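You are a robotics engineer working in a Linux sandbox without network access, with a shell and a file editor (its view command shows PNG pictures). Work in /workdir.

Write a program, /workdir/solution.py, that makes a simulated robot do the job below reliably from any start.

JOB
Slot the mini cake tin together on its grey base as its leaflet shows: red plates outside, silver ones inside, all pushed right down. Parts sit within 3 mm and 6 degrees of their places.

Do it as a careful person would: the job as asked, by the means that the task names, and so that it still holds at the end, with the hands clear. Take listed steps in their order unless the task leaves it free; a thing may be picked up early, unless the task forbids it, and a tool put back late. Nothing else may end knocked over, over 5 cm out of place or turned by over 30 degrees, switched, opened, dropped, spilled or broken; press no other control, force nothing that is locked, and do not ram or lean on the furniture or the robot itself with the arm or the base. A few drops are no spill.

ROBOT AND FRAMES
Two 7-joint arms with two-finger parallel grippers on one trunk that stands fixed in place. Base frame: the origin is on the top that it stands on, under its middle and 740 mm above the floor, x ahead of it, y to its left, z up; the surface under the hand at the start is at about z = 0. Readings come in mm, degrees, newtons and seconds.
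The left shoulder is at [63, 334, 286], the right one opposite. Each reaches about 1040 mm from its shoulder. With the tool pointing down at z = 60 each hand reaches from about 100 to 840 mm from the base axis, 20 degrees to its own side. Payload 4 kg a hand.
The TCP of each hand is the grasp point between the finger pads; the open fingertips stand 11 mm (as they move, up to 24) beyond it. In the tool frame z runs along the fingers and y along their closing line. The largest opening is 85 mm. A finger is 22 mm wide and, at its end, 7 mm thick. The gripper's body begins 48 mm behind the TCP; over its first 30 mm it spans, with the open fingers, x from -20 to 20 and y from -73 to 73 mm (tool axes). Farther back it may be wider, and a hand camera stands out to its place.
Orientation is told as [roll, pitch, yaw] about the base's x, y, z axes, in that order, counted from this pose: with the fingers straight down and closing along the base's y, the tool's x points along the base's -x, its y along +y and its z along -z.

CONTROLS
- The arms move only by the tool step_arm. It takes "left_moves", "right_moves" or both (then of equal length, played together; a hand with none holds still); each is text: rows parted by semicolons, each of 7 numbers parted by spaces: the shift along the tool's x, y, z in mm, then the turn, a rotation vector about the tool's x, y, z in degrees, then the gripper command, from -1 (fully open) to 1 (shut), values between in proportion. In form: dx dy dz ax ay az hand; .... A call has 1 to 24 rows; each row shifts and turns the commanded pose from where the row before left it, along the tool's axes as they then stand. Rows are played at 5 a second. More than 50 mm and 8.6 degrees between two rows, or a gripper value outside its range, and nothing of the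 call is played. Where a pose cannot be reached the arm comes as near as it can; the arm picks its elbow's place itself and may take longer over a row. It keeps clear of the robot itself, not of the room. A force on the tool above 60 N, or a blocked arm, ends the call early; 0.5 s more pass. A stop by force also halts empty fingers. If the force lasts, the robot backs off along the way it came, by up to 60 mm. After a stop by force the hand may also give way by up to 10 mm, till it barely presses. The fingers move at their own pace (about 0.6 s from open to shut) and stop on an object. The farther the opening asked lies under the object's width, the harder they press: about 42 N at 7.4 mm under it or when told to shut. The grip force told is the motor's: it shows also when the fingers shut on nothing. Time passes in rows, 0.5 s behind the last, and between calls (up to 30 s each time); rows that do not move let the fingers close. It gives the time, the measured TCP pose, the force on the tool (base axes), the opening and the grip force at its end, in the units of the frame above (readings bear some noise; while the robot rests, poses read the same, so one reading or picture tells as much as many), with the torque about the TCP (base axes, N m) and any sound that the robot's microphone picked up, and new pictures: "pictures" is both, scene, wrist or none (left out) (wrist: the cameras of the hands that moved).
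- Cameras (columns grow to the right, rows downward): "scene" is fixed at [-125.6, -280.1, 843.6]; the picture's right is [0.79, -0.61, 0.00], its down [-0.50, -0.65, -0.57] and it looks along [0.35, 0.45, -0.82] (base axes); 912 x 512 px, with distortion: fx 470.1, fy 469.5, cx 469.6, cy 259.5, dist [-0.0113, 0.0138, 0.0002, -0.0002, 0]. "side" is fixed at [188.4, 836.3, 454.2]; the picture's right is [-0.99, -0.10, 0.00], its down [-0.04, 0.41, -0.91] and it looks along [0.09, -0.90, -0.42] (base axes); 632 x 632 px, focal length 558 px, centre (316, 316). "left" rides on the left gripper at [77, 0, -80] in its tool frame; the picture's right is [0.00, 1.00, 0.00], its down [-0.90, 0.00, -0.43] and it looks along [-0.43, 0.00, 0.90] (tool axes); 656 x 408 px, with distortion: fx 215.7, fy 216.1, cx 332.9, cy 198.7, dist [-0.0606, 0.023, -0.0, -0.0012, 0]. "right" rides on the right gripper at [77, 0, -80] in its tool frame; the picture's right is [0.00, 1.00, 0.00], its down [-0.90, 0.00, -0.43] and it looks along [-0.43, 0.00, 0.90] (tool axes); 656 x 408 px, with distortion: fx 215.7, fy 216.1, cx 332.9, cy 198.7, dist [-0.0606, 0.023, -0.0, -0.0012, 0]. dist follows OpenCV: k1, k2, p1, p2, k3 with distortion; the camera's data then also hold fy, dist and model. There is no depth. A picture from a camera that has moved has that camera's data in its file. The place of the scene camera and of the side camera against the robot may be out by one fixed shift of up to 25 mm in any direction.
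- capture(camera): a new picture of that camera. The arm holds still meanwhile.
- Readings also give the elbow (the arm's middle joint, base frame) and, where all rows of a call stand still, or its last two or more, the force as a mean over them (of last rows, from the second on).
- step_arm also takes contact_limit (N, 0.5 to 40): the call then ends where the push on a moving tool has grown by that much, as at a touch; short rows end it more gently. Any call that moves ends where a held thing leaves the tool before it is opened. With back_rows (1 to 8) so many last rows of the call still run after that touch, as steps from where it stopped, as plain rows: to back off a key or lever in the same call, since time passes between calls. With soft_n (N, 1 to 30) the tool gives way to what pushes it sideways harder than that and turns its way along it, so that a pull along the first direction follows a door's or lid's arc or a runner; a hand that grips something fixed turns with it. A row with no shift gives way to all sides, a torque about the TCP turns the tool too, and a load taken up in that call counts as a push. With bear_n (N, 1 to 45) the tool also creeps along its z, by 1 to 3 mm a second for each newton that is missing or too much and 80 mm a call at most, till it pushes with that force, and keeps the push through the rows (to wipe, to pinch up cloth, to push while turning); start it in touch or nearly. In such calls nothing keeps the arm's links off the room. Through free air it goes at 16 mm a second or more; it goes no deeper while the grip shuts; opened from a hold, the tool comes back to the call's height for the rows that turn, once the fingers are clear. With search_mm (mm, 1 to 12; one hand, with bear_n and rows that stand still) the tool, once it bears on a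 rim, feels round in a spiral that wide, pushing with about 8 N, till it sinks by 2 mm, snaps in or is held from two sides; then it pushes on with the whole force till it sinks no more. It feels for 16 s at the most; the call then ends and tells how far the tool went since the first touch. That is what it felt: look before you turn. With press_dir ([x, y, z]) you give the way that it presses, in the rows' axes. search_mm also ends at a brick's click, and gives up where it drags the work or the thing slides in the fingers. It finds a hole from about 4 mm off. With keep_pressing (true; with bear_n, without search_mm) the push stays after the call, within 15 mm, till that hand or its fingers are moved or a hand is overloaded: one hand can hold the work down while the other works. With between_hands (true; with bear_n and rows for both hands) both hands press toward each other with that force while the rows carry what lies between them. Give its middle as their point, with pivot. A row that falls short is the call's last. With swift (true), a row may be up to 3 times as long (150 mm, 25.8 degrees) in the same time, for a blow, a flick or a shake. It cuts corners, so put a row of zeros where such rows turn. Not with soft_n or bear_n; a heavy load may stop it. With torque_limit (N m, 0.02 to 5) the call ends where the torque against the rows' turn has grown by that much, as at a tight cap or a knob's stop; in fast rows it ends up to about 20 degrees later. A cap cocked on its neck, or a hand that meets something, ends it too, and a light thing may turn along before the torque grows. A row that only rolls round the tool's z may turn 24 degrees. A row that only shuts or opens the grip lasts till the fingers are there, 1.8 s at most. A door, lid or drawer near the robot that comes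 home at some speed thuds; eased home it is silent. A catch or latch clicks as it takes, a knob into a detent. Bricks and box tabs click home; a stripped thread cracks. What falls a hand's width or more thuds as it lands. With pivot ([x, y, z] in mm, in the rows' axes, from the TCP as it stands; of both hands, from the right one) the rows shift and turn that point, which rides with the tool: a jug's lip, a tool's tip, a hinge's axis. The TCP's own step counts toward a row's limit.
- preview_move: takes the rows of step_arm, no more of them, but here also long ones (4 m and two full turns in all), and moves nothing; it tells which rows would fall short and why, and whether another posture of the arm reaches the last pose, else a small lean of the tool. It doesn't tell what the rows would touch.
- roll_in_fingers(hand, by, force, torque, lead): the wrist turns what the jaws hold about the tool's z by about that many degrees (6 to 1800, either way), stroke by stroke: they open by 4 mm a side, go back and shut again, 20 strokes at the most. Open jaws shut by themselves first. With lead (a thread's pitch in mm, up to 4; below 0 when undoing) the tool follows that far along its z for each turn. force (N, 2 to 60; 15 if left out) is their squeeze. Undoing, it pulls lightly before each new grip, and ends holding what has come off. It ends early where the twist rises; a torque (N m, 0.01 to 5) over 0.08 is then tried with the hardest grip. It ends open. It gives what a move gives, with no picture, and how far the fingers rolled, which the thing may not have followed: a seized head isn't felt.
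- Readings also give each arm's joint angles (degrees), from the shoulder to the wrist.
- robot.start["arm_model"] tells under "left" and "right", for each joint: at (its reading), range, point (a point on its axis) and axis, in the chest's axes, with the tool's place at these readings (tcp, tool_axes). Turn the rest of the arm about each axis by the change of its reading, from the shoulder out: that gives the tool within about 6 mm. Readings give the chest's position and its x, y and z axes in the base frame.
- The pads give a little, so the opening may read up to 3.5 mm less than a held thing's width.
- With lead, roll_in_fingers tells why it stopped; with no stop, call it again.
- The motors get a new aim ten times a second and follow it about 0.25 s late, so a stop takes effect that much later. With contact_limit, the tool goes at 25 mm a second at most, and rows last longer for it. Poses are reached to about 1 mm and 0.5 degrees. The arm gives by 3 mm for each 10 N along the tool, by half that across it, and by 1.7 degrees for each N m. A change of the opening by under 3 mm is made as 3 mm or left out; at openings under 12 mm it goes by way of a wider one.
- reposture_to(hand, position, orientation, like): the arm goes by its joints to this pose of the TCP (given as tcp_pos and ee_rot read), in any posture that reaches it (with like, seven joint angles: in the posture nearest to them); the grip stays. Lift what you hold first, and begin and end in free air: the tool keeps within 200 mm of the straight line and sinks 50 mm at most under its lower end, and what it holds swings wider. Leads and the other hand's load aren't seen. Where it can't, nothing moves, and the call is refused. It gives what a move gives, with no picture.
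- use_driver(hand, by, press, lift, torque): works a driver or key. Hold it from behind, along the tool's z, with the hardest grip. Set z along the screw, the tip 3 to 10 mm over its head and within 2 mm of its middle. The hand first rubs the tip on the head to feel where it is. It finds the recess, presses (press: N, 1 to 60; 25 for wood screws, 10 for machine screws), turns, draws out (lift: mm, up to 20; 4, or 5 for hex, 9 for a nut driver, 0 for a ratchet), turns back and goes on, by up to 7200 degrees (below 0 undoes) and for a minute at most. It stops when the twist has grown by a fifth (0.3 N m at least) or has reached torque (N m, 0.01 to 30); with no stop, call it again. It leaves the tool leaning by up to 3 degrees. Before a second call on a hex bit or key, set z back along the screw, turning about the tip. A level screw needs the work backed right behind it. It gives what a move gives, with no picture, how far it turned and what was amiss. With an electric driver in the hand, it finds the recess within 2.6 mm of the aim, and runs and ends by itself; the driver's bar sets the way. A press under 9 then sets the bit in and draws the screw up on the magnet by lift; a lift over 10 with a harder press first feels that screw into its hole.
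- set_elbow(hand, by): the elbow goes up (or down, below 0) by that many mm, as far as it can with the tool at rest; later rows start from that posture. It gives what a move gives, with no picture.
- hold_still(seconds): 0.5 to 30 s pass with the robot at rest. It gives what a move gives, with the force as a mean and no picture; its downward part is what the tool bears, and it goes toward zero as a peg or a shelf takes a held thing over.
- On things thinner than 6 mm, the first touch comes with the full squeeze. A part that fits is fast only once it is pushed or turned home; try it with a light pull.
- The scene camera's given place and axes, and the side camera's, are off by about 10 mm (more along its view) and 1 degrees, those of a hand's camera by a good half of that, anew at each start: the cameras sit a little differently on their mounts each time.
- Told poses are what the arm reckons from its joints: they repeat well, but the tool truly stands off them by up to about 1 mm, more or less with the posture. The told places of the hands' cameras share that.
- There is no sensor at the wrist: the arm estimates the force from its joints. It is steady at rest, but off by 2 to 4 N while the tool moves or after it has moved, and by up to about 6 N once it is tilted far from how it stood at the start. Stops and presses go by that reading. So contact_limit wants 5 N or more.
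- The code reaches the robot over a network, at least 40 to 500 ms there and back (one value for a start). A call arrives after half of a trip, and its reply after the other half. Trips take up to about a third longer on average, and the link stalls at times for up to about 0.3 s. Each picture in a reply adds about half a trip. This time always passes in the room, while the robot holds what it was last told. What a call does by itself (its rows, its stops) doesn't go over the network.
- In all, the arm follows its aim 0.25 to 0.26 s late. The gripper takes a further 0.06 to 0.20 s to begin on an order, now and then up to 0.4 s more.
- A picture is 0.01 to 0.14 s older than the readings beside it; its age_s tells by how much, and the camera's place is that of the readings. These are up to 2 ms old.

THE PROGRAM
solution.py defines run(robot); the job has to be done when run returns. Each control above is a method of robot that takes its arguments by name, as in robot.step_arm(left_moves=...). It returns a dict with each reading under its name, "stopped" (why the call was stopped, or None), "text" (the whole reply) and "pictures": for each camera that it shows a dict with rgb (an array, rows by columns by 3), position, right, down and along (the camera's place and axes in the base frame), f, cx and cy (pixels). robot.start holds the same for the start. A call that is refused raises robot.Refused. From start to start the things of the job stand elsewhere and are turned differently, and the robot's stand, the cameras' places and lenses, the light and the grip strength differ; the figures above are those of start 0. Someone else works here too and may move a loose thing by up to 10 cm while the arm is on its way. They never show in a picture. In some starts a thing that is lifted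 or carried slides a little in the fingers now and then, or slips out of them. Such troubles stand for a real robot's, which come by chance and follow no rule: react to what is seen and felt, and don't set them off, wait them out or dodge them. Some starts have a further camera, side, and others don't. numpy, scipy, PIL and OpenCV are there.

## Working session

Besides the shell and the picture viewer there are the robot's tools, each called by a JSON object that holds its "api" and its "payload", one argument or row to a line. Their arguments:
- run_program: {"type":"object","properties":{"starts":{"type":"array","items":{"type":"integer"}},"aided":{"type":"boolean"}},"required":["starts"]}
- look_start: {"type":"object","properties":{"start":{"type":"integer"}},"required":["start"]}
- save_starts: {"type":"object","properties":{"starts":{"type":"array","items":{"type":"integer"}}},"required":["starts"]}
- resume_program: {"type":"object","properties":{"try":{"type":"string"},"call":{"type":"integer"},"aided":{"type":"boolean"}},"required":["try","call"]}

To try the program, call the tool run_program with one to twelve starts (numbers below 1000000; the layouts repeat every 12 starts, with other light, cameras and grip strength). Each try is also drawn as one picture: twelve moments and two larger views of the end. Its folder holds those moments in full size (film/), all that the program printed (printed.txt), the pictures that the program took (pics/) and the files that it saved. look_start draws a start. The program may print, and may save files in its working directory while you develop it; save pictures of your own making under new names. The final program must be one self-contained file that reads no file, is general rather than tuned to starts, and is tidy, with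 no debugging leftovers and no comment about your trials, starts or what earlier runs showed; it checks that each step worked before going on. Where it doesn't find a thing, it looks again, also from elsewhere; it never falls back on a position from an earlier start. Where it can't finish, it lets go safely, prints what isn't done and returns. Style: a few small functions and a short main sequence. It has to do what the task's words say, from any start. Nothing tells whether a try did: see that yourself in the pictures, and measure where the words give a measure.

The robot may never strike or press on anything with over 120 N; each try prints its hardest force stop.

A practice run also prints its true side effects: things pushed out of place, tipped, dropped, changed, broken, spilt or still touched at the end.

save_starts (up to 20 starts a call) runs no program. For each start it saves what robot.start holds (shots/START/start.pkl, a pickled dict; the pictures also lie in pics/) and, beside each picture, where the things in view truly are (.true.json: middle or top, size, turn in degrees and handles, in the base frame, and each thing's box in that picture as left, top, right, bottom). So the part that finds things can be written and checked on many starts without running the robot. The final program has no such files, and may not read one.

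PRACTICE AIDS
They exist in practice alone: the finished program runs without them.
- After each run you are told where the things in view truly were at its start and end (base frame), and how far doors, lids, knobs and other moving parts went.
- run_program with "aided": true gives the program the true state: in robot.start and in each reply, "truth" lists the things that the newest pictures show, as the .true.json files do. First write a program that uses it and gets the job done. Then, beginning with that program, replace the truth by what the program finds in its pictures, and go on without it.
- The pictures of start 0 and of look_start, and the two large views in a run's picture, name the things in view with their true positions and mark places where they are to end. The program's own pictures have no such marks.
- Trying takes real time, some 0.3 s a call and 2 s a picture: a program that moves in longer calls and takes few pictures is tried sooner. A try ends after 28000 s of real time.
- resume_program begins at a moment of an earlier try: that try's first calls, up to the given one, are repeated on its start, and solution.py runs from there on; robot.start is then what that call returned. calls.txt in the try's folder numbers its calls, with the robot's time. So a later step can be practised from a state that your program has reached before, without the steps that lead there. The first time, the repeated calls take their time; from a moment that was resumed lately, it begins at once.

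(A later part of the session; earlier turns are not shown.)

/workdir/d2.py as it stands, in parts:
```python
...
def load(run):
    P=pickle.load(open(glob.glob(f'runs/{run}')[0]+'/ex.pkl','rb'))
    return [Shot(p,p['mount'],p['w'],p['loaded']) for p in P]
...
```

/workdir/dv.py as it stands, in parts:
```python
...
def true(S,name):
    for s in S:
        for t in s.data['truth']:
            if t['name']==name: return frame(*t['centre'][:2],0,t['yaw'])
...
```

```bash
cd /workdir && wc -l main.py && sed -n 1,330p main.py
```

```text
648 main.py
"""Slots the mini cake tin together on its base, by the hand cameras and by touch.

The base, the racks and the plates are found by fitting their edges to the pictures.
Lengths are in mm, angles in degrees, and poses are 4 x 4 matrices in the robot's base frame.
"""
import copy
from collections import namedtuple
from contextlib import suppress

import cv2
import numpy as np
from scipy.spatial.transform import Rotation

UP = np.array([0.0, 0.0, 1.0])
HEIGHT, BASE_FLOOR, RACK_FLOOR = 48, 4, 8
CARRY, LEAN, OPEN, TIP = 84, 15, 24, 25
TRIES = 4


class Trouble(Exception):
    """The job cannot go on."""


class Slipped(Exception):
    """The plate has left the fingers."""


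# ---------------------------------------------------------------- geometry

def frame(x=0, y=0, z=0, yaw=0):
    return nudge([x, y, z, 0, 0, yaw])


def nudge(step):
    """The pose for a shift and a rotation vector."""
    pose = np.eye(4)
    pose[:3, :3] = Rotation.from_rotvec(step[3:], degrees=True).as_matrix()
    pose[:3, 3] = step[:3]
    return pose


def apply(pose, points):
    return points @ pose[:3, :3].T + pose[:3, 3]


def yaw_of(pose):
    return np.degrees(np.arctan2(pose[1, 0], pose[0, 0]))


def heading(yaw):
    return frame(yaw=yaw)[:3, 0]


def wrap(angle, middle=0, span=360):
    return middle + (angle - middle + span / 2) % span - span / 2


def gap(a, b):
    """The most by which two poses differ over the length of a plate."""
    ends = np.array([[-120, 0, 0], [120, 0, 0]])
    return np.linalg.norm(apply(a, ends) - apply(b, ends), axis=1).max()


# ---------------------------------------------------------------- the parts

class Shape:
    """Points along a part's edges, their directions, and boxes that block the view."""

    def __init__(self, lines, boxes):
        points, ways = [], []
        for line in lines:
            for a, b in zip(np.array(line, float), np.array(line[1:], float)):
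                length = np.linalg.norm(b - a)
                count = int(np.ceil(length / (3 if length < 30 else 5)))
                points += [a + (b - a) * (i + 0.5) / count for i in range(count)]
                ways += [(b - a) / length] * count
        self.points, self.ways = np.array(points), np.array(ways)
        self.boxes = np.sort(np.array(boxes, float), axis=1) + np.array([[0.2], [-0.2]])


def between(grooves, half):
    """The stretches of -half..half that are left between the mouths of grooves."""
    cuts = [-half] + [groove + side * 4 for groove in grooves for side in (-1, 1)] + [half]
    return zip(cuts[::2], cuts[1::2])


def rectangle(x0, x1, y0, y1, z):
    return [(x0, y0, z), (x1, y0, z), (x1, y1, z), (x0, y1, z), (x0, y0, z)]


def base_shape():
    lines, boxes = [[(-111, y, BASE_FLOOR), (111, y, BASE_FLOOR)] for y in (-93, 93)], []
    for s in (-1, 1):
        lines.append([(s * 124.5, y, z) for y, z in ((-93, 0), (-93, 26), (93, 26), (93, 0))])
        lines += [[(s * 111, y, BASE_FLOOR), (s * 111, y, 22)] for y in (-93, 93)]
        boxes.append([(s * 123, -93, 0), (s * 124.5, 93, 26)])
        for a, b in between((-75, -25, 25, 75), 93):
            lines.append(rectangle(s * 111, s * 121, a, b, 22))
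            boxes.append([(s * 111, a, 0), (s * 124.5, b, 22)])
    return Shape(lines, boxes)


def rack_shape(length, grooves):
    x, y = length / 2, max(grooves) + 16
    lines, boxes = [rectangle(-x, x, -y, y, RACK_FLOOR)], [[(-x, -y, 0), (x, y, RACK_FLOOR)]]
    for s in (-1, 1):
        for a, b in between(grooves, y):
            lines += [rectangle(s * (x - 18), s * (x - 2), a, b, z) for z in (RACK_FLOOR, 24)]
            boxes.append([(s * (x - 18), a, 0), (s * (x - 2), b, 24)])
    return Shape(lines, boxes)


def plate_shape(length, slots, mouth):
    """A plate about its middle; its slots open upward (mouth 1) or downward (-1)."""
    x, z = length / 2, mouth * HEIGHT / 2
    outline = [(-x, -z), (-x, z)]
    for s in slots:
        outline += [(s - 4.5, z), (s - 1.4, z * 0.8), (s - 1.4, 0), (s + 1.4, 0), (s + 1.4, z * 0.8), (s + 4.5, z)]
    outline += [(x, z), (x, -z), (-x, -z)]
    return Shape([[(u, y, v) for u, v in outline] for y in (-1, 1)], [[(-x, -1, -z), (x, 1, z)]])


class Holder:
    """The base or a rack: its pose, and the shape and place of each plate that stands in it."""

    def __init__(self, name, shape):
        self.name, self.shape, self.pose, self.plates = name, shape, np.eye(4), {}

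    def parts(self, without=None):
        return [(self.shape, np.eye(4))] + [part for key, part in self.plates.items() if key != without]


class Rack(Holder):
    def __init__(self, name, length, grooves, plate):
        super().__init__(f"rack of {name} plates", rack_shape(length, grooves))
        self.plate, self.places = plate, {y: frame(0, y, RACK_FLOOR + HEIGHT / 2) for y in grooves}
        self.plates = {y: (plate, place) for y, place in self.places.items()}


Step = namedtuple("Step", "name colour seat")


def leaflet():
    """Each rack, with the steps for its plates in the leaflet's order."""
    def steps(size, yaw, silver, red):
        return [Step(f"{size} {colour} plate at {offset} mm", colour,
                     frame(yaw=yaw) @ frame(0, offset, BASE_FLOOR + HEIGHT / 2))
                for colour, offsets in (("silver", silver), ("red", red)) for offset in offsets]

    long = Rack("long", 130, (-51, -17, 17, 51), plate_shape(240, (-100, -50, 0, 50, 100), 1))
    short = Rack("short", 120, (-68, -34, 0, 34, 68), plate_shape(174, (-75, -25, 25, 75), -1))
    return {long: steps("long", 0, (-25, 25), (-75, 75)), short: steps("short", 90, (0, -50, 50), (-100, 100))}


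# ---------------------------------------------------------------- fitting edges to pictures

class Shot:
    """A picture of a hand camera, whose told place is corrected by its mount."""

    def __init__(self, picture, mount, opening, loaded):
        self.data, self.opening, self.loaded = picture, opening, loaded
        self.image = cv2.GaussianBlur(np.sqrt(picture["rgb"].astype(np.float32) * 255), (0, 0), 0.6)
        self.told = frame(*picture["position"])
        self.told[:3, :3] = Rotation.from_matrix(
            np.transpose([picture["right"], picture["down"], picture["along"]])).as_matrix()
        self.mount, self.pose = mount, self.told @ mount

    def remounted(self, mount):
        shot = copy.copy(self)
        shot.mount, shot.pose = mount, self.told @ mount
        return shot

    def pixels(self, points):
        d, local = self.data, apply(np.linalg.inv(self.pose), points)
        x, y = np.moveaxis(local[..., :2] / np.maximum(local[..., 2:], 1), -1, 0)
        k1, k2, p1, p2, k3 = d["dist"]
        r = x * x + y * y
        gain = 1 + r * (k1 + r * (k2 + r * k3))
        return np.stack([d["f"] * (x * gain + 2 * p1 * x * y + p2 * (r + 2 * x * x)) + d["cx"] - 0.5,
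                         d["fy"] * (y * gain + 2 * p2 * x * y + p1 * (r + 2 * y * y)) + d["cy"] - 0.5],
                        -1).clip(-9, 9999)

    def colours(self, pixels):
        return cv2.remap(self.image, pixels.astype(np.float32), None, cv2.INTER_CUBIC)

    def clear(self, pixels):
        """Which pixels lie in the picture and off the hand and its load."""
        column, row = pixels[..., 0], pixels[..., 1]
        across = abs(column - self.data["cx"])
        inside = (column > 4) & (column < self.image.shape[1] - 5) & (row > 4) & (row < 272)
        fingers = (row > 208) & (abs(across - 1.1 * self.opening) < 45)
        return inside & ~fingers & ~(self.loaded & (across < 25))

    def edges(self, pixels, normals, reach):
        """The offset along each normal to the best edge across it within reach, and the trust in that edge."""
        steps = np.arange(-reach - 1, reach + 1.1, 0.5)
        line = pixels[:, None] + steps[:, None] * normals[:, None]
        lanes = [self.colours(line + k * (normals[:, ::-1] * [1, -1])[:, None]) for k in (-1.2, 0, 1.2)]
        colour = np.mean(lanes, axis=0)
        slope = np.linalg.norm(colour[:, 2:] - colour[:, :-2], axis=2)
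        before, here, after, steps = slope[:, :-2], slope[:, 1:-1], slope[:, 2:], steps[2:-2]
        skew = np.linalg.norm(lanes[2] - lanes[0], axis=2)[:, 2:-2]
        strength = ((here >= before) & (here > after)) * np.maximum(here - skew, 0)
        best = np.arange(len(pixels)), (strength * np.exp(-1.7 * (steps / reach) ** 2)).argmax(1)
        a, b, c = before[best], here[best], after[best]
        fine = np.clip(0.25 * (a - c) / np.minimum(a - 2 * b + c, -1e-6), -0.25, 0.25)
        return steps[best[1]] + fine, np.clip(strength[best] / 3 - 0.3, 0, 1)


def placed(parts, pose):
    return [(shape, pose @ within) for shape, within in parts]


def gather(parts):
    """The edge points and directions of (shape, pose) pairs in their common frame."""
    return (np.concatenate([apply(pose, shape.points) for shape, pose in parts]),
            np.concatenate([shape.ways @ pose[:3, :3].T for shape, pose in parts]))


def hidden(eye, points, parts):
    blocked = np.zeros(len(points), bool)
    for shape, pose in parts:
        back = np.linalg.inv(pose)
        start = apply(back, eye)
        ray = (apply(back, points) - start + 1e-9)[:, None]
        low, high = (shape.boxes[:, 0] - start) / ray, (shape.boxes[:, 1] - start) / ray
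        enter, leave = np.minimum(low, high).max(2), np.maximum(low, high).min(2)
        blocked |= ((enter < leave) & (enter < 1) & (leave > 0)).any(1)
    return blocked


Match = namedtuple("Match", "points rates offset trust")


def match(shot, parts, others, reach):
    """For each edge point in view: pixels per mm across its edge, and the offset to the picture's edge."""
    points, ways = gather(parts)
    keep = shot.clear(shot.pixels(points))
    keep[keep] = ~hidden(shot.pose[:3, 3], points[keep], [*parts, *others])
    points, ways = points[keep], ways[keep]
    if not len(points):
        return Match(points, points, np.zeros(0), np.zeros(0))
    pixels = shot.pixels(points)
    rates = (shot.pixels(points[:, None] + 0.1 * np.eye(3)) - pixels[:, None]) / 0.1
    along = np.einsum("ni,nij->nj", ways, rates)
    normals = along[:, ::-1] * [1, -1] / (np.linalg.norm(along, axis=1, keepdims=True) + 1e-9)
    return Match(points, np.einsum("nij,nj->ni", rates, normals), *shot.edges(pixels, normals, reach))


def leverage(pose, found):
    """Pixels by which the edges shift for each mm and degree of a nudge of this pose."""
    turn = np.radians(np.cross(found.points - pose[:3, 3], found.rates))
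    return np.hstack([found.rates @ pose[:3, :3], turn @ pose[:3, :3]])


FIXED = np.zeros(6)
ON_TABLE = np.array([20, 20, 0, 0, 0, 10])
IN_GROOVE = np.array([3, 0.3, 0.3, 0.7, 0.1, 0.2])
LOOSE_MOUNT = np.array([5, 5, 9, 0.7, 0.7, 0.7])
Fit = namedtuple("Fit", "evidence share pose shots")


def judge(parts, pose, shots, others):
    """Rates a pose by the edge points borne out beyond chance, and by their share in the worst shot."""
    found = [match(shot, placed(parts, pose), others, 3) for shot in shots]
    borne_out = np.array([(f.trust * (abs(f.offset) < 1)).sum() for f in found])
    in_view = np.array([len(f.offset) for f in found])
    share = borne_out / (in_view + 0.05 * len(gather(parts)[0]))
    return Fit((borne_out - 0.2 * in_view).sum(), share.min(), pose, shots)


def fit(parts, pose, shots, play=ON_TABLE, mount_play=FIXED, others=(), first_reach=8):
    """Moves the pose and the camera's mount, each within its play, until the parts' edges lie on the shots'."""
    play, total = np.r_[play, mount_play], np.zeros(12)
    for reach in np.geomspace(first_reach, 1.5, 7):
        found = [match(shot, placed(parts, pose), others, reach) for shot in shots]
        slopes = play * np.vstack([np.hstack([leverage(pose, f), -leverage(shot.pose, f)])
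                                   for shot, f in zip(shots, found)])
        offset, trust = np.concatenate([f.offset for f in found]), np.concatenate([f.trust for f in found])
        step = np.zeros(12)
        for _ in range(6):
            weight = trust / (1 + ((offset - slopes @ step) / (reach / 3)) ** 2)
            step = np.linalg.solve(slopes.T @ (weight[:, None] * slopes) + np.eye(12),
                                   slopes.T @ (weight * offset) - total)
        total += step
        pose = pose @ nudge((step * play)[:6])
        shots = [shot.remounted(shot.mount @ nudge((step * play)[6:])) for shot in shots]
    return judge(parts, pose, shots, others)


def best(fits):
    return max(fits, key=lambda found: found.evidence)


def edge_map(shot, grid, height):
    """How far edges at this height stand out from the clutter, for 18 directions and every second grid point."""
    pixels = shot.pixels(np.dstack([grid, np.full(grid.shape[:2], height)]))
    plan = shot.colours(pixels)
    gx, gy = cv2.Sobel(plan, -1, 0, 1) / 8, cv2.Sobel(plan, -1, 1, 0) / 8
    xx, yy, xy = (gx * gx).sum(2), (gy * gy).sum(2), (gx * gy).sum(2)
    size = np.sqrt(xx + yy)
    size = shot.clear(pixels) * size / (size + 5)
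    bins = np.round(np.arctan2(-2 * xy, yy - xx) / np.radians(20)).astype(np.int8)
    layers = [cv2.dilate(size * (abs((bins - i + 9) % 18 - 9) <= 1), np.ones((3, 3)))[::2, ::2] for i in range(18)]
    return [layer - cv2.blur(layer, (11, 11)) for layer in layers]


def guesses(parts, shot, yaw, count=5, cell=4, rim=42):
    """The likeliest poses under the camera and within a quarter turn of yaw, by the parts' level edges."""
    points, ways = gather(parts)
    level = (abs(ways[:, 2]) < 0.1) & ~hidden(1e4 * UP, points, parts)
    points, ways = (a[level][::max(1, level.sum() // 160)] for a in (points, ways))
    size = int(2.6 * shot.pose[2, 3] / cell)
    ticks = np.arange(-size - 2 * rim, size + 2 * rim) * cell / 2
    grid = np.dstack(np.meshgrid(ticks, ticks, indexing="ij")) + shot.pose[:2, 3]
    heights = np.round(points[:, 2] / cell) * cell
    maps = {height: edge_map(shot, grid, height) for height in set(heights)}
    yaws = yaw + np.arange(-90, 90, 2)
    score = np.zeros((len(yaws), size, size), np.float32)
    for total, turn in zip(score, yaws):
        corners = np.round(apply(frame(yaw=turn), points)[:, :2] / cell).astype(int) + rim
        bins = np.round((np.degrees(np.arctan2(ways[:, 1], ways[:, 0])) + turn) / 10).astype(int) % 18
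        for (i, j), way, height in zip(corners, bins, heights):
            total += maps[height][way][i:i + size, j:j + size]
    for _ in range(count):
        k, i, j = np.unravel_index(score.argmax(), score.shape)
        yield frame(*grid[2 * (i + rim), 2 * (j + rim)], 0, yaws[k])
        score[max(k - 4, 0):k + 5, max(i - 2, 0):i + 3, max(j - 2, 0):j + 3] = 0
```

```bash
cd /workdir && sed -n 330,700p main.py; cat mk.sh; cat hook.py
```

```text
def sight(holder, shots, mount_play=FIXED):
    """Tells whether one of the shots shows the holder, and if so takes its pose from the best fit."""
    found = best(fit(holder.parts(), start, [shot], mount_play=mount_play) for shot in shots
                 for start in (holder.pose, *guesses(holder.parts(), shot, yaw_of(holder.pose))))
    if found.share > 0.35:
        holder.pose = found.pose
    return found.share > 0.35


def fit_mount(holder, shots):
    """Fits the holder's pose and the camera's mount together, from many starts scattered about the best so far."""
    scatter, parts = np.random.default_rng(0).normal, holder.parts()
    found = judge(parts, holder.pose, shots, ())
    for _ in range(24):
        mount = found.shots[0].mount @ nudge(scatter(0, LOOSE_MOUNT / 2))
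        trial = fit(parts, found.pose @ frame(*scatter(0, 7, 2)), [shot.remounted(mount) for shot in shots],
                    mount_play=LOOSE_MOUNT, first_reach=16)
        found = best([found, trial])
    return fit(parts, found.pose, found.shots, mount_play=LOOSE_MOUNT, first_reach=3)


def plate_at(shot, holder, key, plate, place):
    """The exact place of the plate that stands at about this place in the holder, or None."""
    others = placed(holder.parts(without=key), holder.pose)
    found = fit([(plate, np.eye(4))], holder.pose @ place, [shot], IN_GROOVE, others=others)
    return np.linalg.inv(holder.pose) @ found.pose if found.share > 0.25 else None


def redness(shot, plate):
    """Judged by the plate's top edge, since silver faces mirror their neighbours."""
    pixels = shot.pixels(apply(plate, np.linspace([-80, 0, HEIGHT / 2], [80, 0, HEIGHT / 2], 60)))
    red, green, _ = shot.colours(pixels[None])[0].T
    return np.median(((red - green) / (red + green + 1))[shot.clear(pixels)])


# ---------------------------------------------------------------- moving

def tool_axes(aim):
    yaw, lean, roll = aim[3:]
    return Rotation.from_euler("xyz", [roll, -lean, yaw], degrees=True).as_matrix() @ np.diag([-1, 1, -1])


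class Hand:
    """One arm. Its aim, the commanded pose, is the TCP's x, y and z with the tool's yaw, lean and roll."""

    def __init__(self, robot, side):
        self.robot, self.side, self.reply = robot, side, robot.start
        self.outward = 1 if side == "left" else -1
        self.mount, self.opening, self.loaded, self.aim = np.eye(4), OPEN, False, np.zeros(6)
        self.aim = self.measured()

    def read(self, name):
        return self.reply[f"{self.side}_{name}"]

    def measured(self):
        roll, pitch, yaw = self.read("ee_rot")
        return np.r_[self.read("tcp_pos"), wrap(yaw, self.aim[3]), -pitch, roll]

    def holds_plate(self):
        return 1 < self.read("gripper_width") < 4

    def inward(self, point):
        """The yaw at which the camera looks from the point toward the shoulder, midway in the wrist's range."""
        return np.degrees(np.arctan2(point[1] - 334 * self.outward, point[0] - 63)) - 180

    def over(self, plate, rise):
        """The aim at which the pads are this far above their hold on the middle of a plate."""
        inward = self.inward(plate[:3, 3])
        yaw = wrap(yaw_of(plate), np.clip(self.aim[3], inward - 5, inward + 5), 180)
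        return np.r_[plate[:3, 3] + (HEIGHT / 2 + rise) * UP - 3 * heading(yaw), yaw, LEAN, 0]

    def height_over(self, plate):
        return self.measured()[2] - self.over(plate, 0)[2]

    def take_in(self, reply, touch=None):
        """Checks the reply to a move. True if the move ended at a touch that it was feeling for."""
        self.reply = reply
        short = reply["stopped"] or ("out of reach" in reply["text"] and "a pose was out of reach")
        if short:
            self.aim = self.measured()
        if self.loaded and not self.holds_plate():
            self.loaded = False
            raise Slipped
        if short and not touch:
            raise Trouble(f"the {self.side} arm stopped: {short}")
        return bool(short)

    def go(self, aim, step=45, touch=None):
        """Moves straight to the aim. With touch, it stops at that force and tells whether it did."""
        way = aim - self.aim
        count = int(np.ceil(max(np.linalg.norm(way[:3]) / step, np.linalg.norm(way[3:]) / 8, 1)))
        path = [*np.linspace(self.aim, aim, count + 1), aim]
        rows = [[*tool_axes(a).T @ (b - a)[:3],
                 *Rotation.from_matrix(tool_axes(a).T @ tool_axes(b)).as_rotvec(degrees=True),
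                 1 - self.opening / 42.5] for a, b in zip(path, path[1:])]
        self.aim = aim
        for first in range(0, len(rows), 24):
            moves = ";".join(" ".join(f"{number:.3f}" for number in row) for row in rows[first:first + 24])
            limit = {"contact_limit": touch} if touch else {}
            if self.take_in(self.robot.step_arm(**{f"{self.side}_moves": moves}, **limit), touch):
                return True
        if not touch:
            self.aim = (aim + self.measured()) / 2
        return False

    def grip(self, opening):
        self.opening, self.loaded = opening, False
        self.take_in(self.robot.step_arm(**{f"{self.side}_moves": f"0 0 0 0 0 0 {1 - opening / 42.5:.3f}"}))
        self.loaded = opening == 0 and self.holds_plate()

    def rise(self, step=45):
        """Goes straight up until a held plate is clear of all that stands on the table."""
        self.go(np.r_[self.aim[:2], max(self.aim[2], RACK_FLOOR + HEIGHT + CARRY), self.aim[3:]], step)

    def travel(self, aim):
        """Goes to an aim in free air: straight if loaded, else by the joints into a well-centred posture."""
        if self.loaded:
            self.go(aim)
            return
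        inward, self.aim = self.inward(aim), aim
        like = [-self.outward * (inward + 180), 25, 0, 110, 0, 60, -self.outward * (aim[3] - inward)]
        self.take_in(self.robot.reposture_to(hand=self.side, position=aim[:3].tolist(), like=np.array(like).tolist(),
                                             orientation=[0, -float(aim[4]), float(wrap(aim[3]))]))

    def lookout(self, x, y, z):
        return np.array([x, y * self.outward, z, -180.0, 0, 0])

    def park(self):
        self.rise()
        aim = self.lookout(*PARK)
        self.go(np.r_[aim[:3], self.aim[3:]])
        self.travel(aim)

    def look(self):
        picture = self.robot.capture(camera=self.side)["pictures"][self.side]
        return Shot(picture, self.mount, self.read("gripper_width"), self.loaded)


# ---------------------------------------------------------------- the job

PARK = (320, 370, 290)
LOOKOUTS = ((230, 270, 260), (330, 200, 260), (290, 20, 260))
MOUNT_VIEWS = ((-90, 0, 190), (0, 90, 150), (0, -90, 150), (90, 0, 130))


def survey(hand, attempt):
    """Shots of the table from above, from other places at each attempt."""
    shots = []
    for lookout in LOOKOUTS:
        hand.travel(hand.lookout(*lookout + attempt * np.array([15, 35, 15])))
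        shots.append(hand.look())
    return shots


def calibrate(hand, tin):
    """Learns how the hand's camera sits on its mount, from views round the base. Gives a survey of the table."""
    for attempt in range(TRIES):
        overview, shots = survey(hand, attempt), []
        if not sight(tin, overview, LOOSE_MOUNT):
            continue
        for turn, aside, height in MOUNT_VIEWS:
            yaw = hand.inward(tin.pose[:3, 3]) + turn
            hand.travel(np.r_[tin.pose[:3, 3] + aside * heading(yaw + 90) + height * UP, yaw, 0, 0])
            shots.append(hand.look())
        found = fit_mount(tin, shots)
        if found.share > 0.56:
            tin.pose, hand.mount = found.pose, found.shots[0].mount
            return [shot.remounted(hand.mount) for shot in overview]
    raise Trouble(f"the {hand.side} camera gets no clear view of the {tin.name}")


def find(holder, hands, overview):
    """Finds the holder in the overview, or else in new surveys."""
    if sight(holder, overview):
        return
    for attempt in range(1, TRIES):
        for hand in hands:
            shots = survey(hand, attempt)
            hand.park()
            if sight(holder, shots):
                return
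    raise Trouble(f"the {holder.name} was not found")


def approach(hand, holder, place):
    """Brings the hand over a place of the holder and looks, until the holder is seen to have stayed put."""
    for attempt in range(TRIES + 1):
        hand.travel(hand.over(holder.pose @ place, CARRY))
        expected, shot = holder.pose, hand.look()
        if not sight(holder, [shot]):
            sight(holder, survey(hand, attempt))
        elif gap(expected, holder.pose) < 6:
            return shot
    raise Trouble(f"the {holder.name} was lost from sight")


def choose(hand, rack, tin, colour, count):
    """Looks from the side which plates stand in the rack, and gives the groove of one of this colour."""
    side = np.sign(apply(np.linalg.inv(rack.pose), tin.pose[:3, 3])[1])
    shot = approach(hand, rack, frame(0, 110 * side, RACK_FLOOR + HEIGHT / 2))
    places = {y: plate_at(shot, rack, y, rack.plate, place) for y, place in rack.places.items()}
    rack.plates = {y: (rack.plate, place) for y, place in places.items() if place is not None}
    if len(rack.plates) < count:
        raise Trouble(f"a plate is missing from the {rack.name}")
    return (max if colour == "red" else min)(rack.plates, key=lambda y: redness(shot, rack.pose @ places[y]))


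def take(hand, rack, tin, colour, count):
    """Takes a plate of this colour out of the rack, which is to hold count plates."""
    for _ in range(TRIES):
        groove = choose(hand, rack, tin, colour, count)
        place = rack.plates[groove][1]
        approach(hand, rack, place)
        hand.go(hand.over(rack.pose @ place, 35))
        if not hand.go(hand.over(rack.pose @ place, 0), touch=10):
            hand.grip(0)
        if hand.loaded:
            del rack.plates[groove]
            hand.rise(step=15)
            return
        hand.grip(OPEN)
        hand.rise()
    raise Trouble(f"no {colour} plate could be gripped")


def insert(hand, holder, place):
    """Lowers the held plate into its place. It touches early if it has slid in the fingers, earlier on a rim."""
    for shift in ((0, 0), (0, 2.5), (0, -2.5), (3, 0), (-3, 0)):
        approach(hand, holder, place)
        seat = holder.pose @ place @ frame(*shift)
        hand.go(hand.over(seat, CARRY - 15))
        touched = hand.go(hand.over(seat, -12), step=10, touch=15)
        if touched and hand.height_over(seat) < 16:
            hand.grip(OPEN)
            return
        hand.rise(step=15)
    raise Trouble(f"a plate does not go into the {holder.name}")


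def press(hand, plate):
    """Pushes a plate down with the shut fingertips, and checks that its top is then at the right height."""
    spot = frame(*-5 * heading(hand.over(plate, 0)[3])) @ plate
    hand.go(hand.over(spot, TIP + 20))
    hand.grip(0)
    touched = hand.go(hand.over(spot, TIP - 12), step=5, touch=12)
    proud = hand.height_over(plate) - TIP
    hand.rise()
    hand.grip(OPEN)
    if not touched or proud > 2.5:
        raise Trouble("a plate does not sit right down")


def set_plate(hand, rack, tin, step, count):
    for _ in range(TRIES):
        try:
            take(hand, rack, tin, step.colour, count)
            insert(hand, tin, step.seat)
            break
        except Slipped:
            hand.grip(OPEN)
            hand.rise()
            shot = approach(hand, tin, step.seat @ frame(0, 40))
            if plate_at(shot, tin, step.name, rack.plate, step.seat) is not None:
                approach(hand, tin, step.seat)
                break
    else:
        raise Trouble("the plates keep slipping out")
    press(hand, tin.pose @ step.seat)
    tin.plates[step.name] = rack.plate, step.seat


def inspect(hand, tin):
    """Looks at the tin from two sides, and strikes off the plates that are not seen in their seats."""
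    seen = set()
    for x, y in ((-25, -50), (25, 50)):
        shot = approach(hand, tin, frame(x, y, BASE_FLOOR + HEIGHT / 2 + 40, 45))
        seen |= {name for name, part in tin.plates.items() if plate_at(shot, tin, name, *part) is not None}
    tin.plates = {name: part for name, part in tin.plates.items() if name in seen}


def assemble(left, right, tin, plan):
    overview = []
    right.park()
    for hand in (left, right):
        hand.park()
        overview += calibrate(hand, tin)
        hand.park()
    for rack, steps in plan.items():
        find(rack, (left, right), overview)
        hand = left if rack.pose[1, 3] > tin.pose[1, 3] else right
        try:
            for done, step in enumerate(steps):
                set_plate(hand, rack, tin, step, len(steps) - done)
            inspect(hand, tin)
        finally:
            withdraw(hand, rack)


def withdraw(hand, rack):
    """Stands a plate that is still held back in its rack, or else sets it down, and parks the hand."""
    if hand.loaded:
        with suppress(Trouble, Slipped):
            insert(hand, rack, next(place for y, place in rack.places.items() if y not in rack.plates))
    if hand.loaded:
        with suppress(Slipped):
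            hand.go(np.r_[hand.aim[:2], HEIGHT - 6, hand.aim[3:]], step=10, touch=8)
    hand.grip(OPEN)
    hand.park()


def run(robot):
    tin, plan = Holder("base", base_shape()), leaflet()
    try:
        assemble(Hand(robot, "left"), Hand(robot, "right"), tin, plan)
    except (Trouble, robot.Refused) as trouble:
        print(f"Stopped: {trouble}.")
    missing = [step.name for steps in plan.values() for step in steps if step.name not in tin.plates]
    print("Not done: " + ", ".join(missing) if missing else "The tin is together.")
#!/bin/sh
cd /workdir; cat main.py hook.py > solution.py


# ======== dev hook (not part of the final program)
import pickle, time, traceback
_run = run
def run(robot):
    import sys
    G = globals(); log = open('log.txt', 'w'); pics = []; notes = []; known = {}; state = {'t': 0}
    def P(*a): print(f"{state['t']:6.1f}", *a, file=log); log.flush()
    def note(*a): notes.append(f"{state['t']:.0f}s " + ' '.join(str(x) for x in a)); P('!!', *a)
    np.set_printoptions(precision=1, suppress=True, linewidth=200)
    def wrapf(obj, name, after=None, before=None):
        f = getattr(obj, name) if isinstance(obj, type) else obj[name]
        def g(*a, **k):
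            if before: before(*a, **k)
            try: r = f(*a, **k)
            except Slipped:
                if name == 'take_in': note('SLIPPED at', a[0].measured()[:4])
                raise
            if after: after(r, *a, **k)
            return r
        if isinstance(obj, type): setattr(obj, name, g)
        else: obj[name] = g
    def terr(holder, pose):
        t = known.get({'base': 'cake tin base', 'rack of long plates': 'long plate rack', 'rack of short plates': 'short plate rack'}[holder.name])
        if not t: return ''
        d = np.linalg.inv(frame(*t['centre'][:2], 0, t['yaw'])) @ pose
        return np.array([d[0, 3], d[1, 3], wrap(yaw_of(d), 0, 180)])
    cap = robot.capture
    class R:
        start = robot.start; Refused = robot.Refused
        def __getattr__(s, n):
            f = getattr(robot, n)
            def g(**k):
                r = f(**k); state['t'] = r.get('clock', state['t'])
                for t in r.get('truth') or []: known[t['name']] = t
                if n == 'capture': state['truth'] = r.get('truth')
                extra = [l for l in r['text'].split('\n') if l and not l.startswith(('clock', 'left_', 'right_', 'chest', 'left joints', 'right joints'))]
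                if extra and n != 'capture' and 'as much as was asked' not in extra[0]: P('  >>', str(extra)[:170])
                return r
            return g
    def look(shot, hand):
        pics.append(dict(shot.data, side=hand.side, w=shot.opening, loaded=shot.loaded, mount=hand.mount, truth=state.get('truth'), t=state['t'], aim=hand.aim, tag=sys._getframe(3).f_code.co_name))
    wrapf(Hand, 'look', look)
    wrapf(Hand, 'take_in')
    qm = {'left': [], 'right': []}
    def go(r, hand, aim, step=45, touch=None):
        qm[hand.side].append(hand.read('joint angles'))
        if touch:
            P('touch', r, 'dz %.1f' % (hand.measured()[2] - aim[2]), 'F', hand.read('wrist_force'), 'dxy', (hand.measured() - aim)[:2])
            state.setdefault(touch, []).append(round(float(hand.measured()[2] - aim[2] - 12), 1) if r else None)
    wrapf(Hand, 'go', go)
    def bst(f, fits):
        if sys._getframe(2).f_code.co_name == 'sight': state['f'] = f
    wrapf(G, 'best', bst)
    def srch(ok, holder, shots, *a):
        f = state['f']
        P('search', len(pics) - 1, len(shots), holder.name, 'share %.2f ev %.0f' % (f.share, f.evidence), 'gap %.1f' % gap(f.pose, state['p']), f.pose[:2, 3], '%.1f' % yaw_of(f.pose), terr(holder, f.pose))
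        if len(shots) == 1 and (not ok or gap(f.pose, state['p']) > 6): (P if 'FAKE' in G else note)('RELOOK', holder.name, 'share %.2f gap %.1f' % (f.share, gap(f.pose, state['p'])))
    wrapf(G, 'sight', srch, before=lambda holder, *a: state.update(p=holder.pose))
    wrapf(G, 'plate_at', lambda r, shot, holder, key, plate, place: P('  plate', key, None if r is None else (np.linalg.inv(place) @ r)[:3, 3], None if r is None else '%.2f' % redness(shot, holder.pose @ r)))
    wrapf(G, 'calibrate', lambda r, hand, tin: P('CAL', hand.side, hand.mount[:3, 3], Rotation.from_matrix(hand.mount[:3, :3]).as_rotvec(degrees=True), terr(tin, tin.pose)))
    wrapf(G, 'fit', lambda r, parts, pose, shots, *a, **k: P('calfit %.2f' % r.share) if k.get('first_reach') == 3 else 0)
    wrapf(G, 'fit', lambda r, parts, pose, shots, *a, **k: P('  pshare %.2f' % r.share) if k.get('others') else 0)
    wrapf(G, 'set_plate', before=lambda hand, rack, tin, step, *a: P('=====', step.name))
    if 'FAKE' in G:
        rng = np.random.default_rng(int(robot.start['pictures']['left']['rgb'].sum()))
        def fake(hand, holder, place):
            if rng.random() < FAKE:
                a, d, y = rng.uniform(0, 360), rng.uniform(8, 100), rng.choice([0, rng.uniform(-25, 25)])
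                if rng.random() < .3: a = rng.choice([0, 90, 180, 270]); y = 0
                holder.pose = holder.pose @ frame(*(d * heading(a))[:2], 0, y); P('FAKE', round(a), round(d), round(y)); state['fakes'] = state.get('fakes', 0) + 1
        wrapf(G, 'approach', before=fake)
    t0 = time.time()
    try: _run(R())
    except Exception: print(traceback.format_exc()[-900:])
    finally:
        pickle.dump(pics, open('ex.pkl', 'wb')); pickle.dump(qm, open('q.pkl', 'wb'))
        print('\n'.join(notes + [f"t={state['t']:.0f} fakes={state.get('fakes', 0)} pics={len(pics)} ins={state.get(15)} press={state.get(12)} grasp={[x for x in state.get(10, []) if x]}".replace(', ', ' ')]))
```

```bash
cd /workdir && cp main.py main_v1.py && ls runs | tail -8 && for d in runs/011_start10[345] runs/012_*; do echo $d; awk '/===== long red plate at 75/{f=1} /===== short silver plate at 0/{f=0} /===== short red plate at 100/{f=1} f' $d/log.txt | grep pshare | awk '{printf "%s ", $3}'; echo; done; python3 - <<'E'
import json,glob
f=sorted(glob.glob('shots/*/pics/*scene*.true.json'))[:1] or glob.glob('shots/0/**/*.true.json',recursive=True)
print(f)
t=json.load(open(f[0]))
for x in (t if isinstance(t,list) else t.get('things',t)):
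    print({k:v for k,v in x.items() if k in('name','centre','size','top','yaw')})
import pickle
s=pickle.load(open('shots/0/start.pkl','rb'))
print(s['arm_model']['left'].keys() if isinstance(s['arm_model']['left'],dict) else s['arm_model']['left'])
print(str(s['arm_model']['left'])[:600])
E
```

```text
011_start107
011_start121
011_start122
011_start123
012_start106
012_start107
012_start112
012_start113
runs/011_start103
0.02 0.12 0.67 0.02 0.63 0.58 0.69 0.69 0.55 0.64 0.61 0.58 0.02 0.05 0.58 0.04 0.03 0.49 0.42 0.46 0.55 0.65 0.65 0.42 0.61 0.49 0.40 0.39 0.43 0.61 0.47 0.38 0.41 0.61 0.31 
runs/011_start104
0.03 0.13 0.61 0.01 0.40 0.43 0.50 0.44 0.36 0.41 0.46 0.53 0.06 0.07 0.67 0.04 0.06 0.65 0.57 0.55 0.51 0.64 0.61 0.72 0.38 0.75 0.69 0.72 0.59 0.54 0.77 0.66 0.81 0.68 0.61 
runs/011_start105
0.05 0.08 0.66 0.01 0.66 0.83 0.60 0.58 0.66 0.75 0.69 0.63 0.03 0.07 0.73 0.09 0.03 0.66 0.63 0.54 0.56 0.53 0.62 0.71 0.42 0.73 0.59 0.64 0.63 0.54 0.79 0.74 0.41 0.76 0.46 
runs/012_start106
0.03 0.11 0.59 0.06 0.58 0.67 0.61 0.57 0.57 0.52 0.62 0.63 0.05 0.13 0.68 0.03 0.05 0.68 0.69 0.62 0.62 0.72 0.67 0.77 0.58 0.78 0.57 0.70 0.58 0.54 0.80 0.74 0.84 0.78 0.59 
runs/012_start107
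0.02 0.12 0.61 0.03 0.67 0.75 0.56 0.60 0.70 0.78 0.62 0.59 0.05 0.10 0.01 0.01 0.60 0.56 0.47 0.52 0.52 0.48 0.59 0.67 0.32 0.71 0.56 0.67 0.53 0.49 0.80 0.63 0.78 0.59 0.54 
runs/012_start112
0.03 0.04 0.67 0.09 0.53 0.80 0.61 0.62 0.56 0.58 0.48 0.64 0.05 0.10 0.02 0.05 0.56 0.62 0.63 0.50 0.57 0.77 0.76 0.73 0.42 0.64 0.60 0.59 0.58 0.65 0.67 0.64 0.60 0.77 0.53 
runs/012_start113
0.04 0.15 0.70 0.12 0.55 0.49 0.55 0.47 0.56 0.66 0.53 0.56 0.05 0.12 0.68 0.05 0.05 0.64 0.66 0.55 0.60 0.63 0.55 0.72 0.47 0.76 0.61 0.69 0.50 0.52 0.74 0.62 0.84 0.77 0.58 
['shots/0/pics/000_scene.true.json']
{'name': 'cake tin base', 'centre': [293.0, 81.0, 13.0], 'size': [252.0, 186.0, 26.0], 'yaw': -13.0}
{'name': 'long tin side', 'centre': [258.0, 324.0, 32.0], 'size': [240.0, 2.0, 48.0], 'yaw': 20.0}
{'name': 'long tin divider', 'centre': [246.0, 356.0, 32.0], 'size': [240.0, 2.0, 48.0], 'yaw': 20.0}
{'name': 'long tin divider', 'centre': [281.0, 260.0, 32.0], 'size': [240.0, 2.0, 48.0], 'yaw': 20.0}
{'name': 'long tin side', 'centre': [269.0, 292.0, 32.0], 'size': [240.0, 2.0, 48.0], 'yaw': 20.0}
{'name': 'short tin side', 'centre': [267.0, -188.0, 32.0], 'size': [174.0, 2.0, 48.0], 'yaw': -24.0}
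{'name': 'short tin divider', 'centre': [239.0, -250.0, 32.0], 'size': [174.0, 2.0, 48.0], 'yaw': -24.0}
{'name': 'short tin divider', 'centre': [281.0, -157.0, 32.0], 'size': [174.0, 2.0, 48.0], 'yaw': -24.0}
{'name': 'short tin divider', 'centre': [253.0, -219.0, 32.0], 'size': [174.0, 2.0, 48.0], 'yaw': -24.0}
{'name': 'short tin side', 'centre': [295.0, -126.0, 32.0], 'size': [174.0, 2.0, 48.0], 'yaw': -24.0}
{'name': 'mini cake tin leaflet', 'centre': [602.0, 195.0, 133.0], 'size': [420.0, 193.0, 265.0], 'yaw': -94.0}
{'name': 'short plate rack', 'centre': [267.0, -188.0, 12.0], 'size': [120.0, 168.0, 24.0], 'yaw': -24.0}
{'name': 'long plate rack', 'centre': [263.0, 308.0, 12.0], 'size': [130.0, 134.0, 24.0], 'yaw': 20.0}
{'name': 'pusher', 'centre': [320.0, -345.0, 42.0], 'size': [43.0, 43.0, 71.0], 'yaw': -90.0}
{'name': 'push pop tube', 'centre': [230.0, -335.0, 33.0], 'size': [50.0, 50.0, 66.0], 'yaw': -90.0}
{'name': 'pusher', 'centre': [321.0, -416.0, 42.0], 'size': [43.0, 43.0, 71.0], 'yaw': -90.0}
dict_keys(['at', 'range', 'point', 'axis', 'slides', 'tcp', 'tool_axes'])
{'at': [35.53, 23.67, 59.48, 87.31, -20.43, 80.5, -154.8], 'range': [[-175.0, 175.0], [-126.0, 126.0], [-175.0, 175.0], [2.0, 145.0], [-175.0, 175.0], [-117.0, 117.0], [-175.0, 175.0]], 'point': [[60.0, 330.0, -128.3], [63.1, 334.4, 0.0], [135.6, 290.5, 192.7], [206.5, 235.8, 383.2], [394.9, 317.7, 347.5], [489.7, 362.0, 330.5], [490.3, 362.3, 163.0]], 'axis': [[0.0, 0.0, -1.0], [0.5812, 0.8138, 0.0], [0.3267, -0.2333, 0.9159], [-0.347, 0.8718, 0.3459], [0.8935, 0.4194, -0.1607], [-0.4247, 0.9053, 0.0014], [0.0033, 0.0032, -1.0]], 'slides': [False, False, False, False, False, False, False], 't
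```

```bash
cd /workdir && ls shots && ls shots/3/pics && python3 - <<'E'
import json,glob,cv2,numpy as np
tiles=[]
for s in (0,3,6,9):
    t=json.load(open(f'shots/{s}/pics/000_scene.true.json'))
    t=t if isinstance(t,list) else t['things']
    im=cv2.imread(f'shots/{s}/pics/000_scene.png')
    L=[x for x in t if 'leaflet' in x['name']][0]
    b=[v for k,v in L.items() if 'box' in k][0]
    l,tp,r,bt=[int(v) for v in b]
    c=im[max(tp,0):bt,max(l,0):r]
    tiles.append(cv2.resize(c,(640,480),interpolation=cv2.INTER_CUBIC))
cv2.imwrite('leaf4.png',np.vstack([np.hstack(tiles[:2]),np.hstack(tiles[2:])]))
import pickle
q={'left':[], 'right':[]}
for f in glob.glob('runs/01*/q.pkl'):
    d=pickle.load(open(f,'rb'))
    for k in q: q[k]+=d[k]
for k in q:
    a=np.array(q[k]); print(k,len(a),a.min(0).round(),a.max(0).round())
E
```

```text
0
1
10
11
2
3
4
5
6
7
8
9
000_left.json
000_left.png
000_left.true.json
000_right.json
000_right.png
000_right.true.json
000_scene.json
000_scene.png
000_scene.true.json
000_side.json
000_side.png
000_side.true.json
left 607 [-102.  -14. -114.   81.  -31.   24. -176.] [ 89.  49. 122. 140.  37.  86. 171.]
right 749 [-102.  -20. -113.   61.  -23.   28. -176.] [ 84.  57.  64. 140.  35.  88. 175.]
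```

View /workdir/leaf4.png

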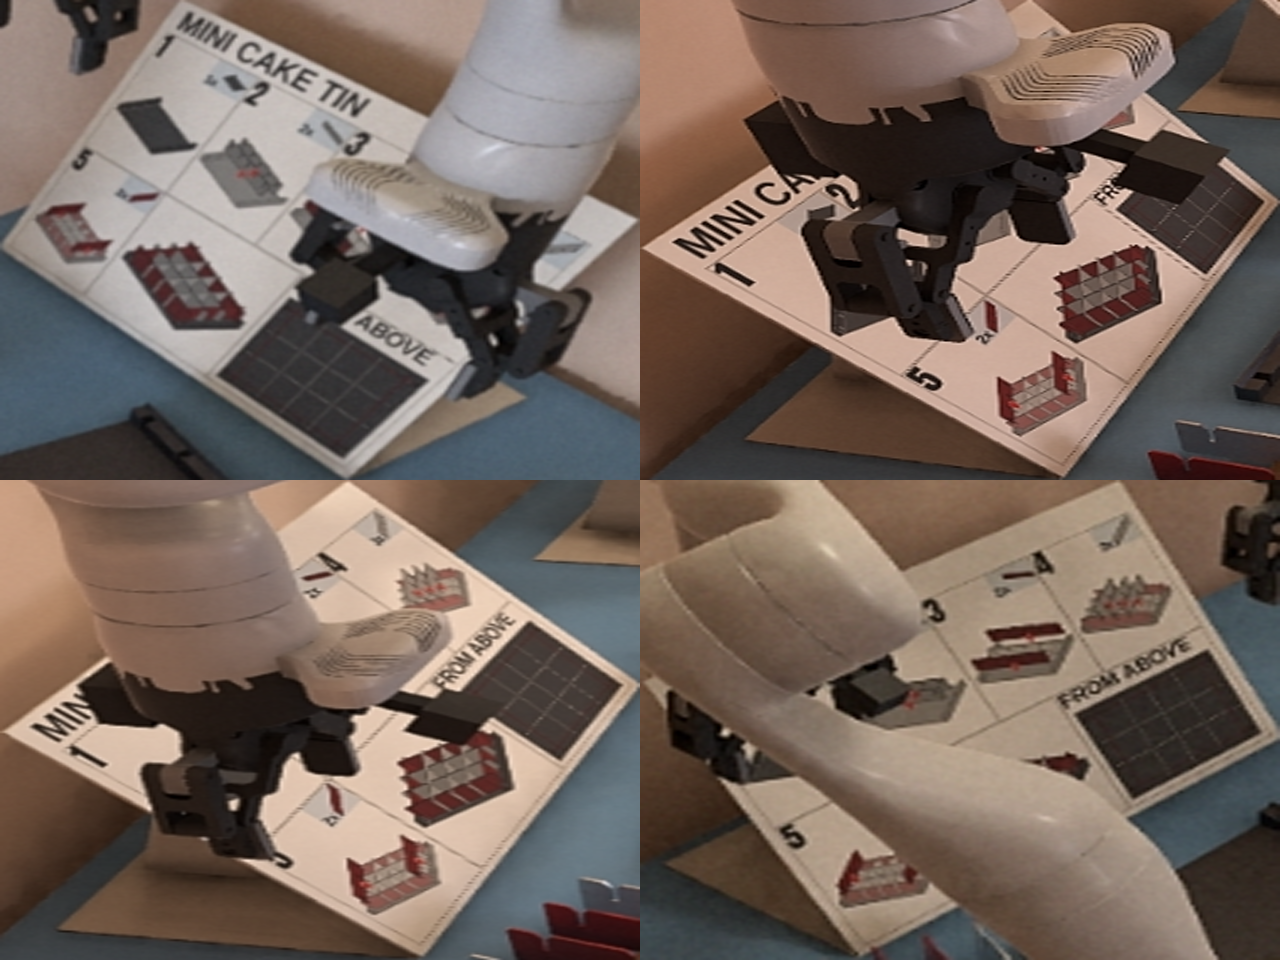

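```bash
cd /workdir && python3 - <<'E'
import pickle,glob,numpy as np
for f in sorted(glob.glob('runs/01*/q.pkl')):
    d=pickle.load(open(f,'rb'))
    for k in d:
        a=np.array(d[k])
        if not len(a): continue
        i=np.where(abs(a[:,6])>160)[0]
        print(f.split('/')[1],k,len(a),'j7 range',a[:,6].min().round(),a[:,6].max().round(),'near-limit idx',i.tolist()[:14])
E
```

```text
010_start3 left 42 j7 range -82.0 171.0 near-limit idx [1]
010_start3 right 54 j7 range -30.0 169.0 near-limit idx [1]
010_start4 left 42 j7 range -144.0 4.0 near-limit idx []
010_start4 right 51 j7 range -32.0 156.0 near-limit idx []
010_start5 left 42 j7 range -80.0 155.0 near-limit idx []
010_start5 right 51 j7 range -49.0 160.0 near-limit idx []
010_start6 left 42 j7 range -175.0 105.0 near-limit idx [1]
010_start6 right 51 j7 range -51.0 175.0 near-limit idx [1]
011_start103 left 42 j7 range -175.0 88.0 near-limit idx [1]
011_start103 right 51 j7 range -22.0 175.0 near-limit idx [1]
011_start104 left 42 j7 range -83.0 154.0 near-limit idx []
011_start104 right 51 j7 range -49.0 169.0 near-limit idx [1]
011_start105 left 42 j7 range -98.0 170.0 near-limit idx [1]
011_start105 right 51 j7 range -57.0 156.0 near-limit idx []
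011_start106 left 4 j7 range -81.0 168.0 near-limit idx [1]
011_start106 right 6 j7 range -175.0 154.0 near-limit idx [1]
011_start107 left 4 j7 range -81.0 153.0 near-limit idx []
011_start107 right 6 j7 range -29.0 160.0 near-limit idx [3]
011_start121 left 42 j7 range -81.0 159.0 near-limit idx []
011_start121 right 51 j7 range -52.0 154.0 near-limit idx []
011_start122 left 42 j7 range -98.0 152.0 near-limit idx []
011_start122 right 51 j7 range -64.0 165.0 near-limit idx [1]
011_start123 left 42 j7 range -83.0 170.0 near-limit idx [1]
011_start123 right 51 j7 range -30.0 168.0 near-limit idx [1]
012_start106 left 46 j7 range -81.0 168.0 near-limit idx [1]
012_start106 right 57 j7 range -176.0 154.0 near-limit idx [1]
012_start107 left 44 j7 range -81.0 153.0 near-limit idx []
012_start107 right 56 j7 range -56.0 161.0 near-limit idx [5]
012_start112 left 45 j7 range -176.0 4.0 near-limit idx [1]
012_start112 right 55 j7 range -32.0 175.0 near-limit idx [1]
012_start113 left 44 j7 range -79.0 166.0 near-limit idx [1]
012_start113 right 56 j7 range -50.0 170.0 near-limit idx [1]
```

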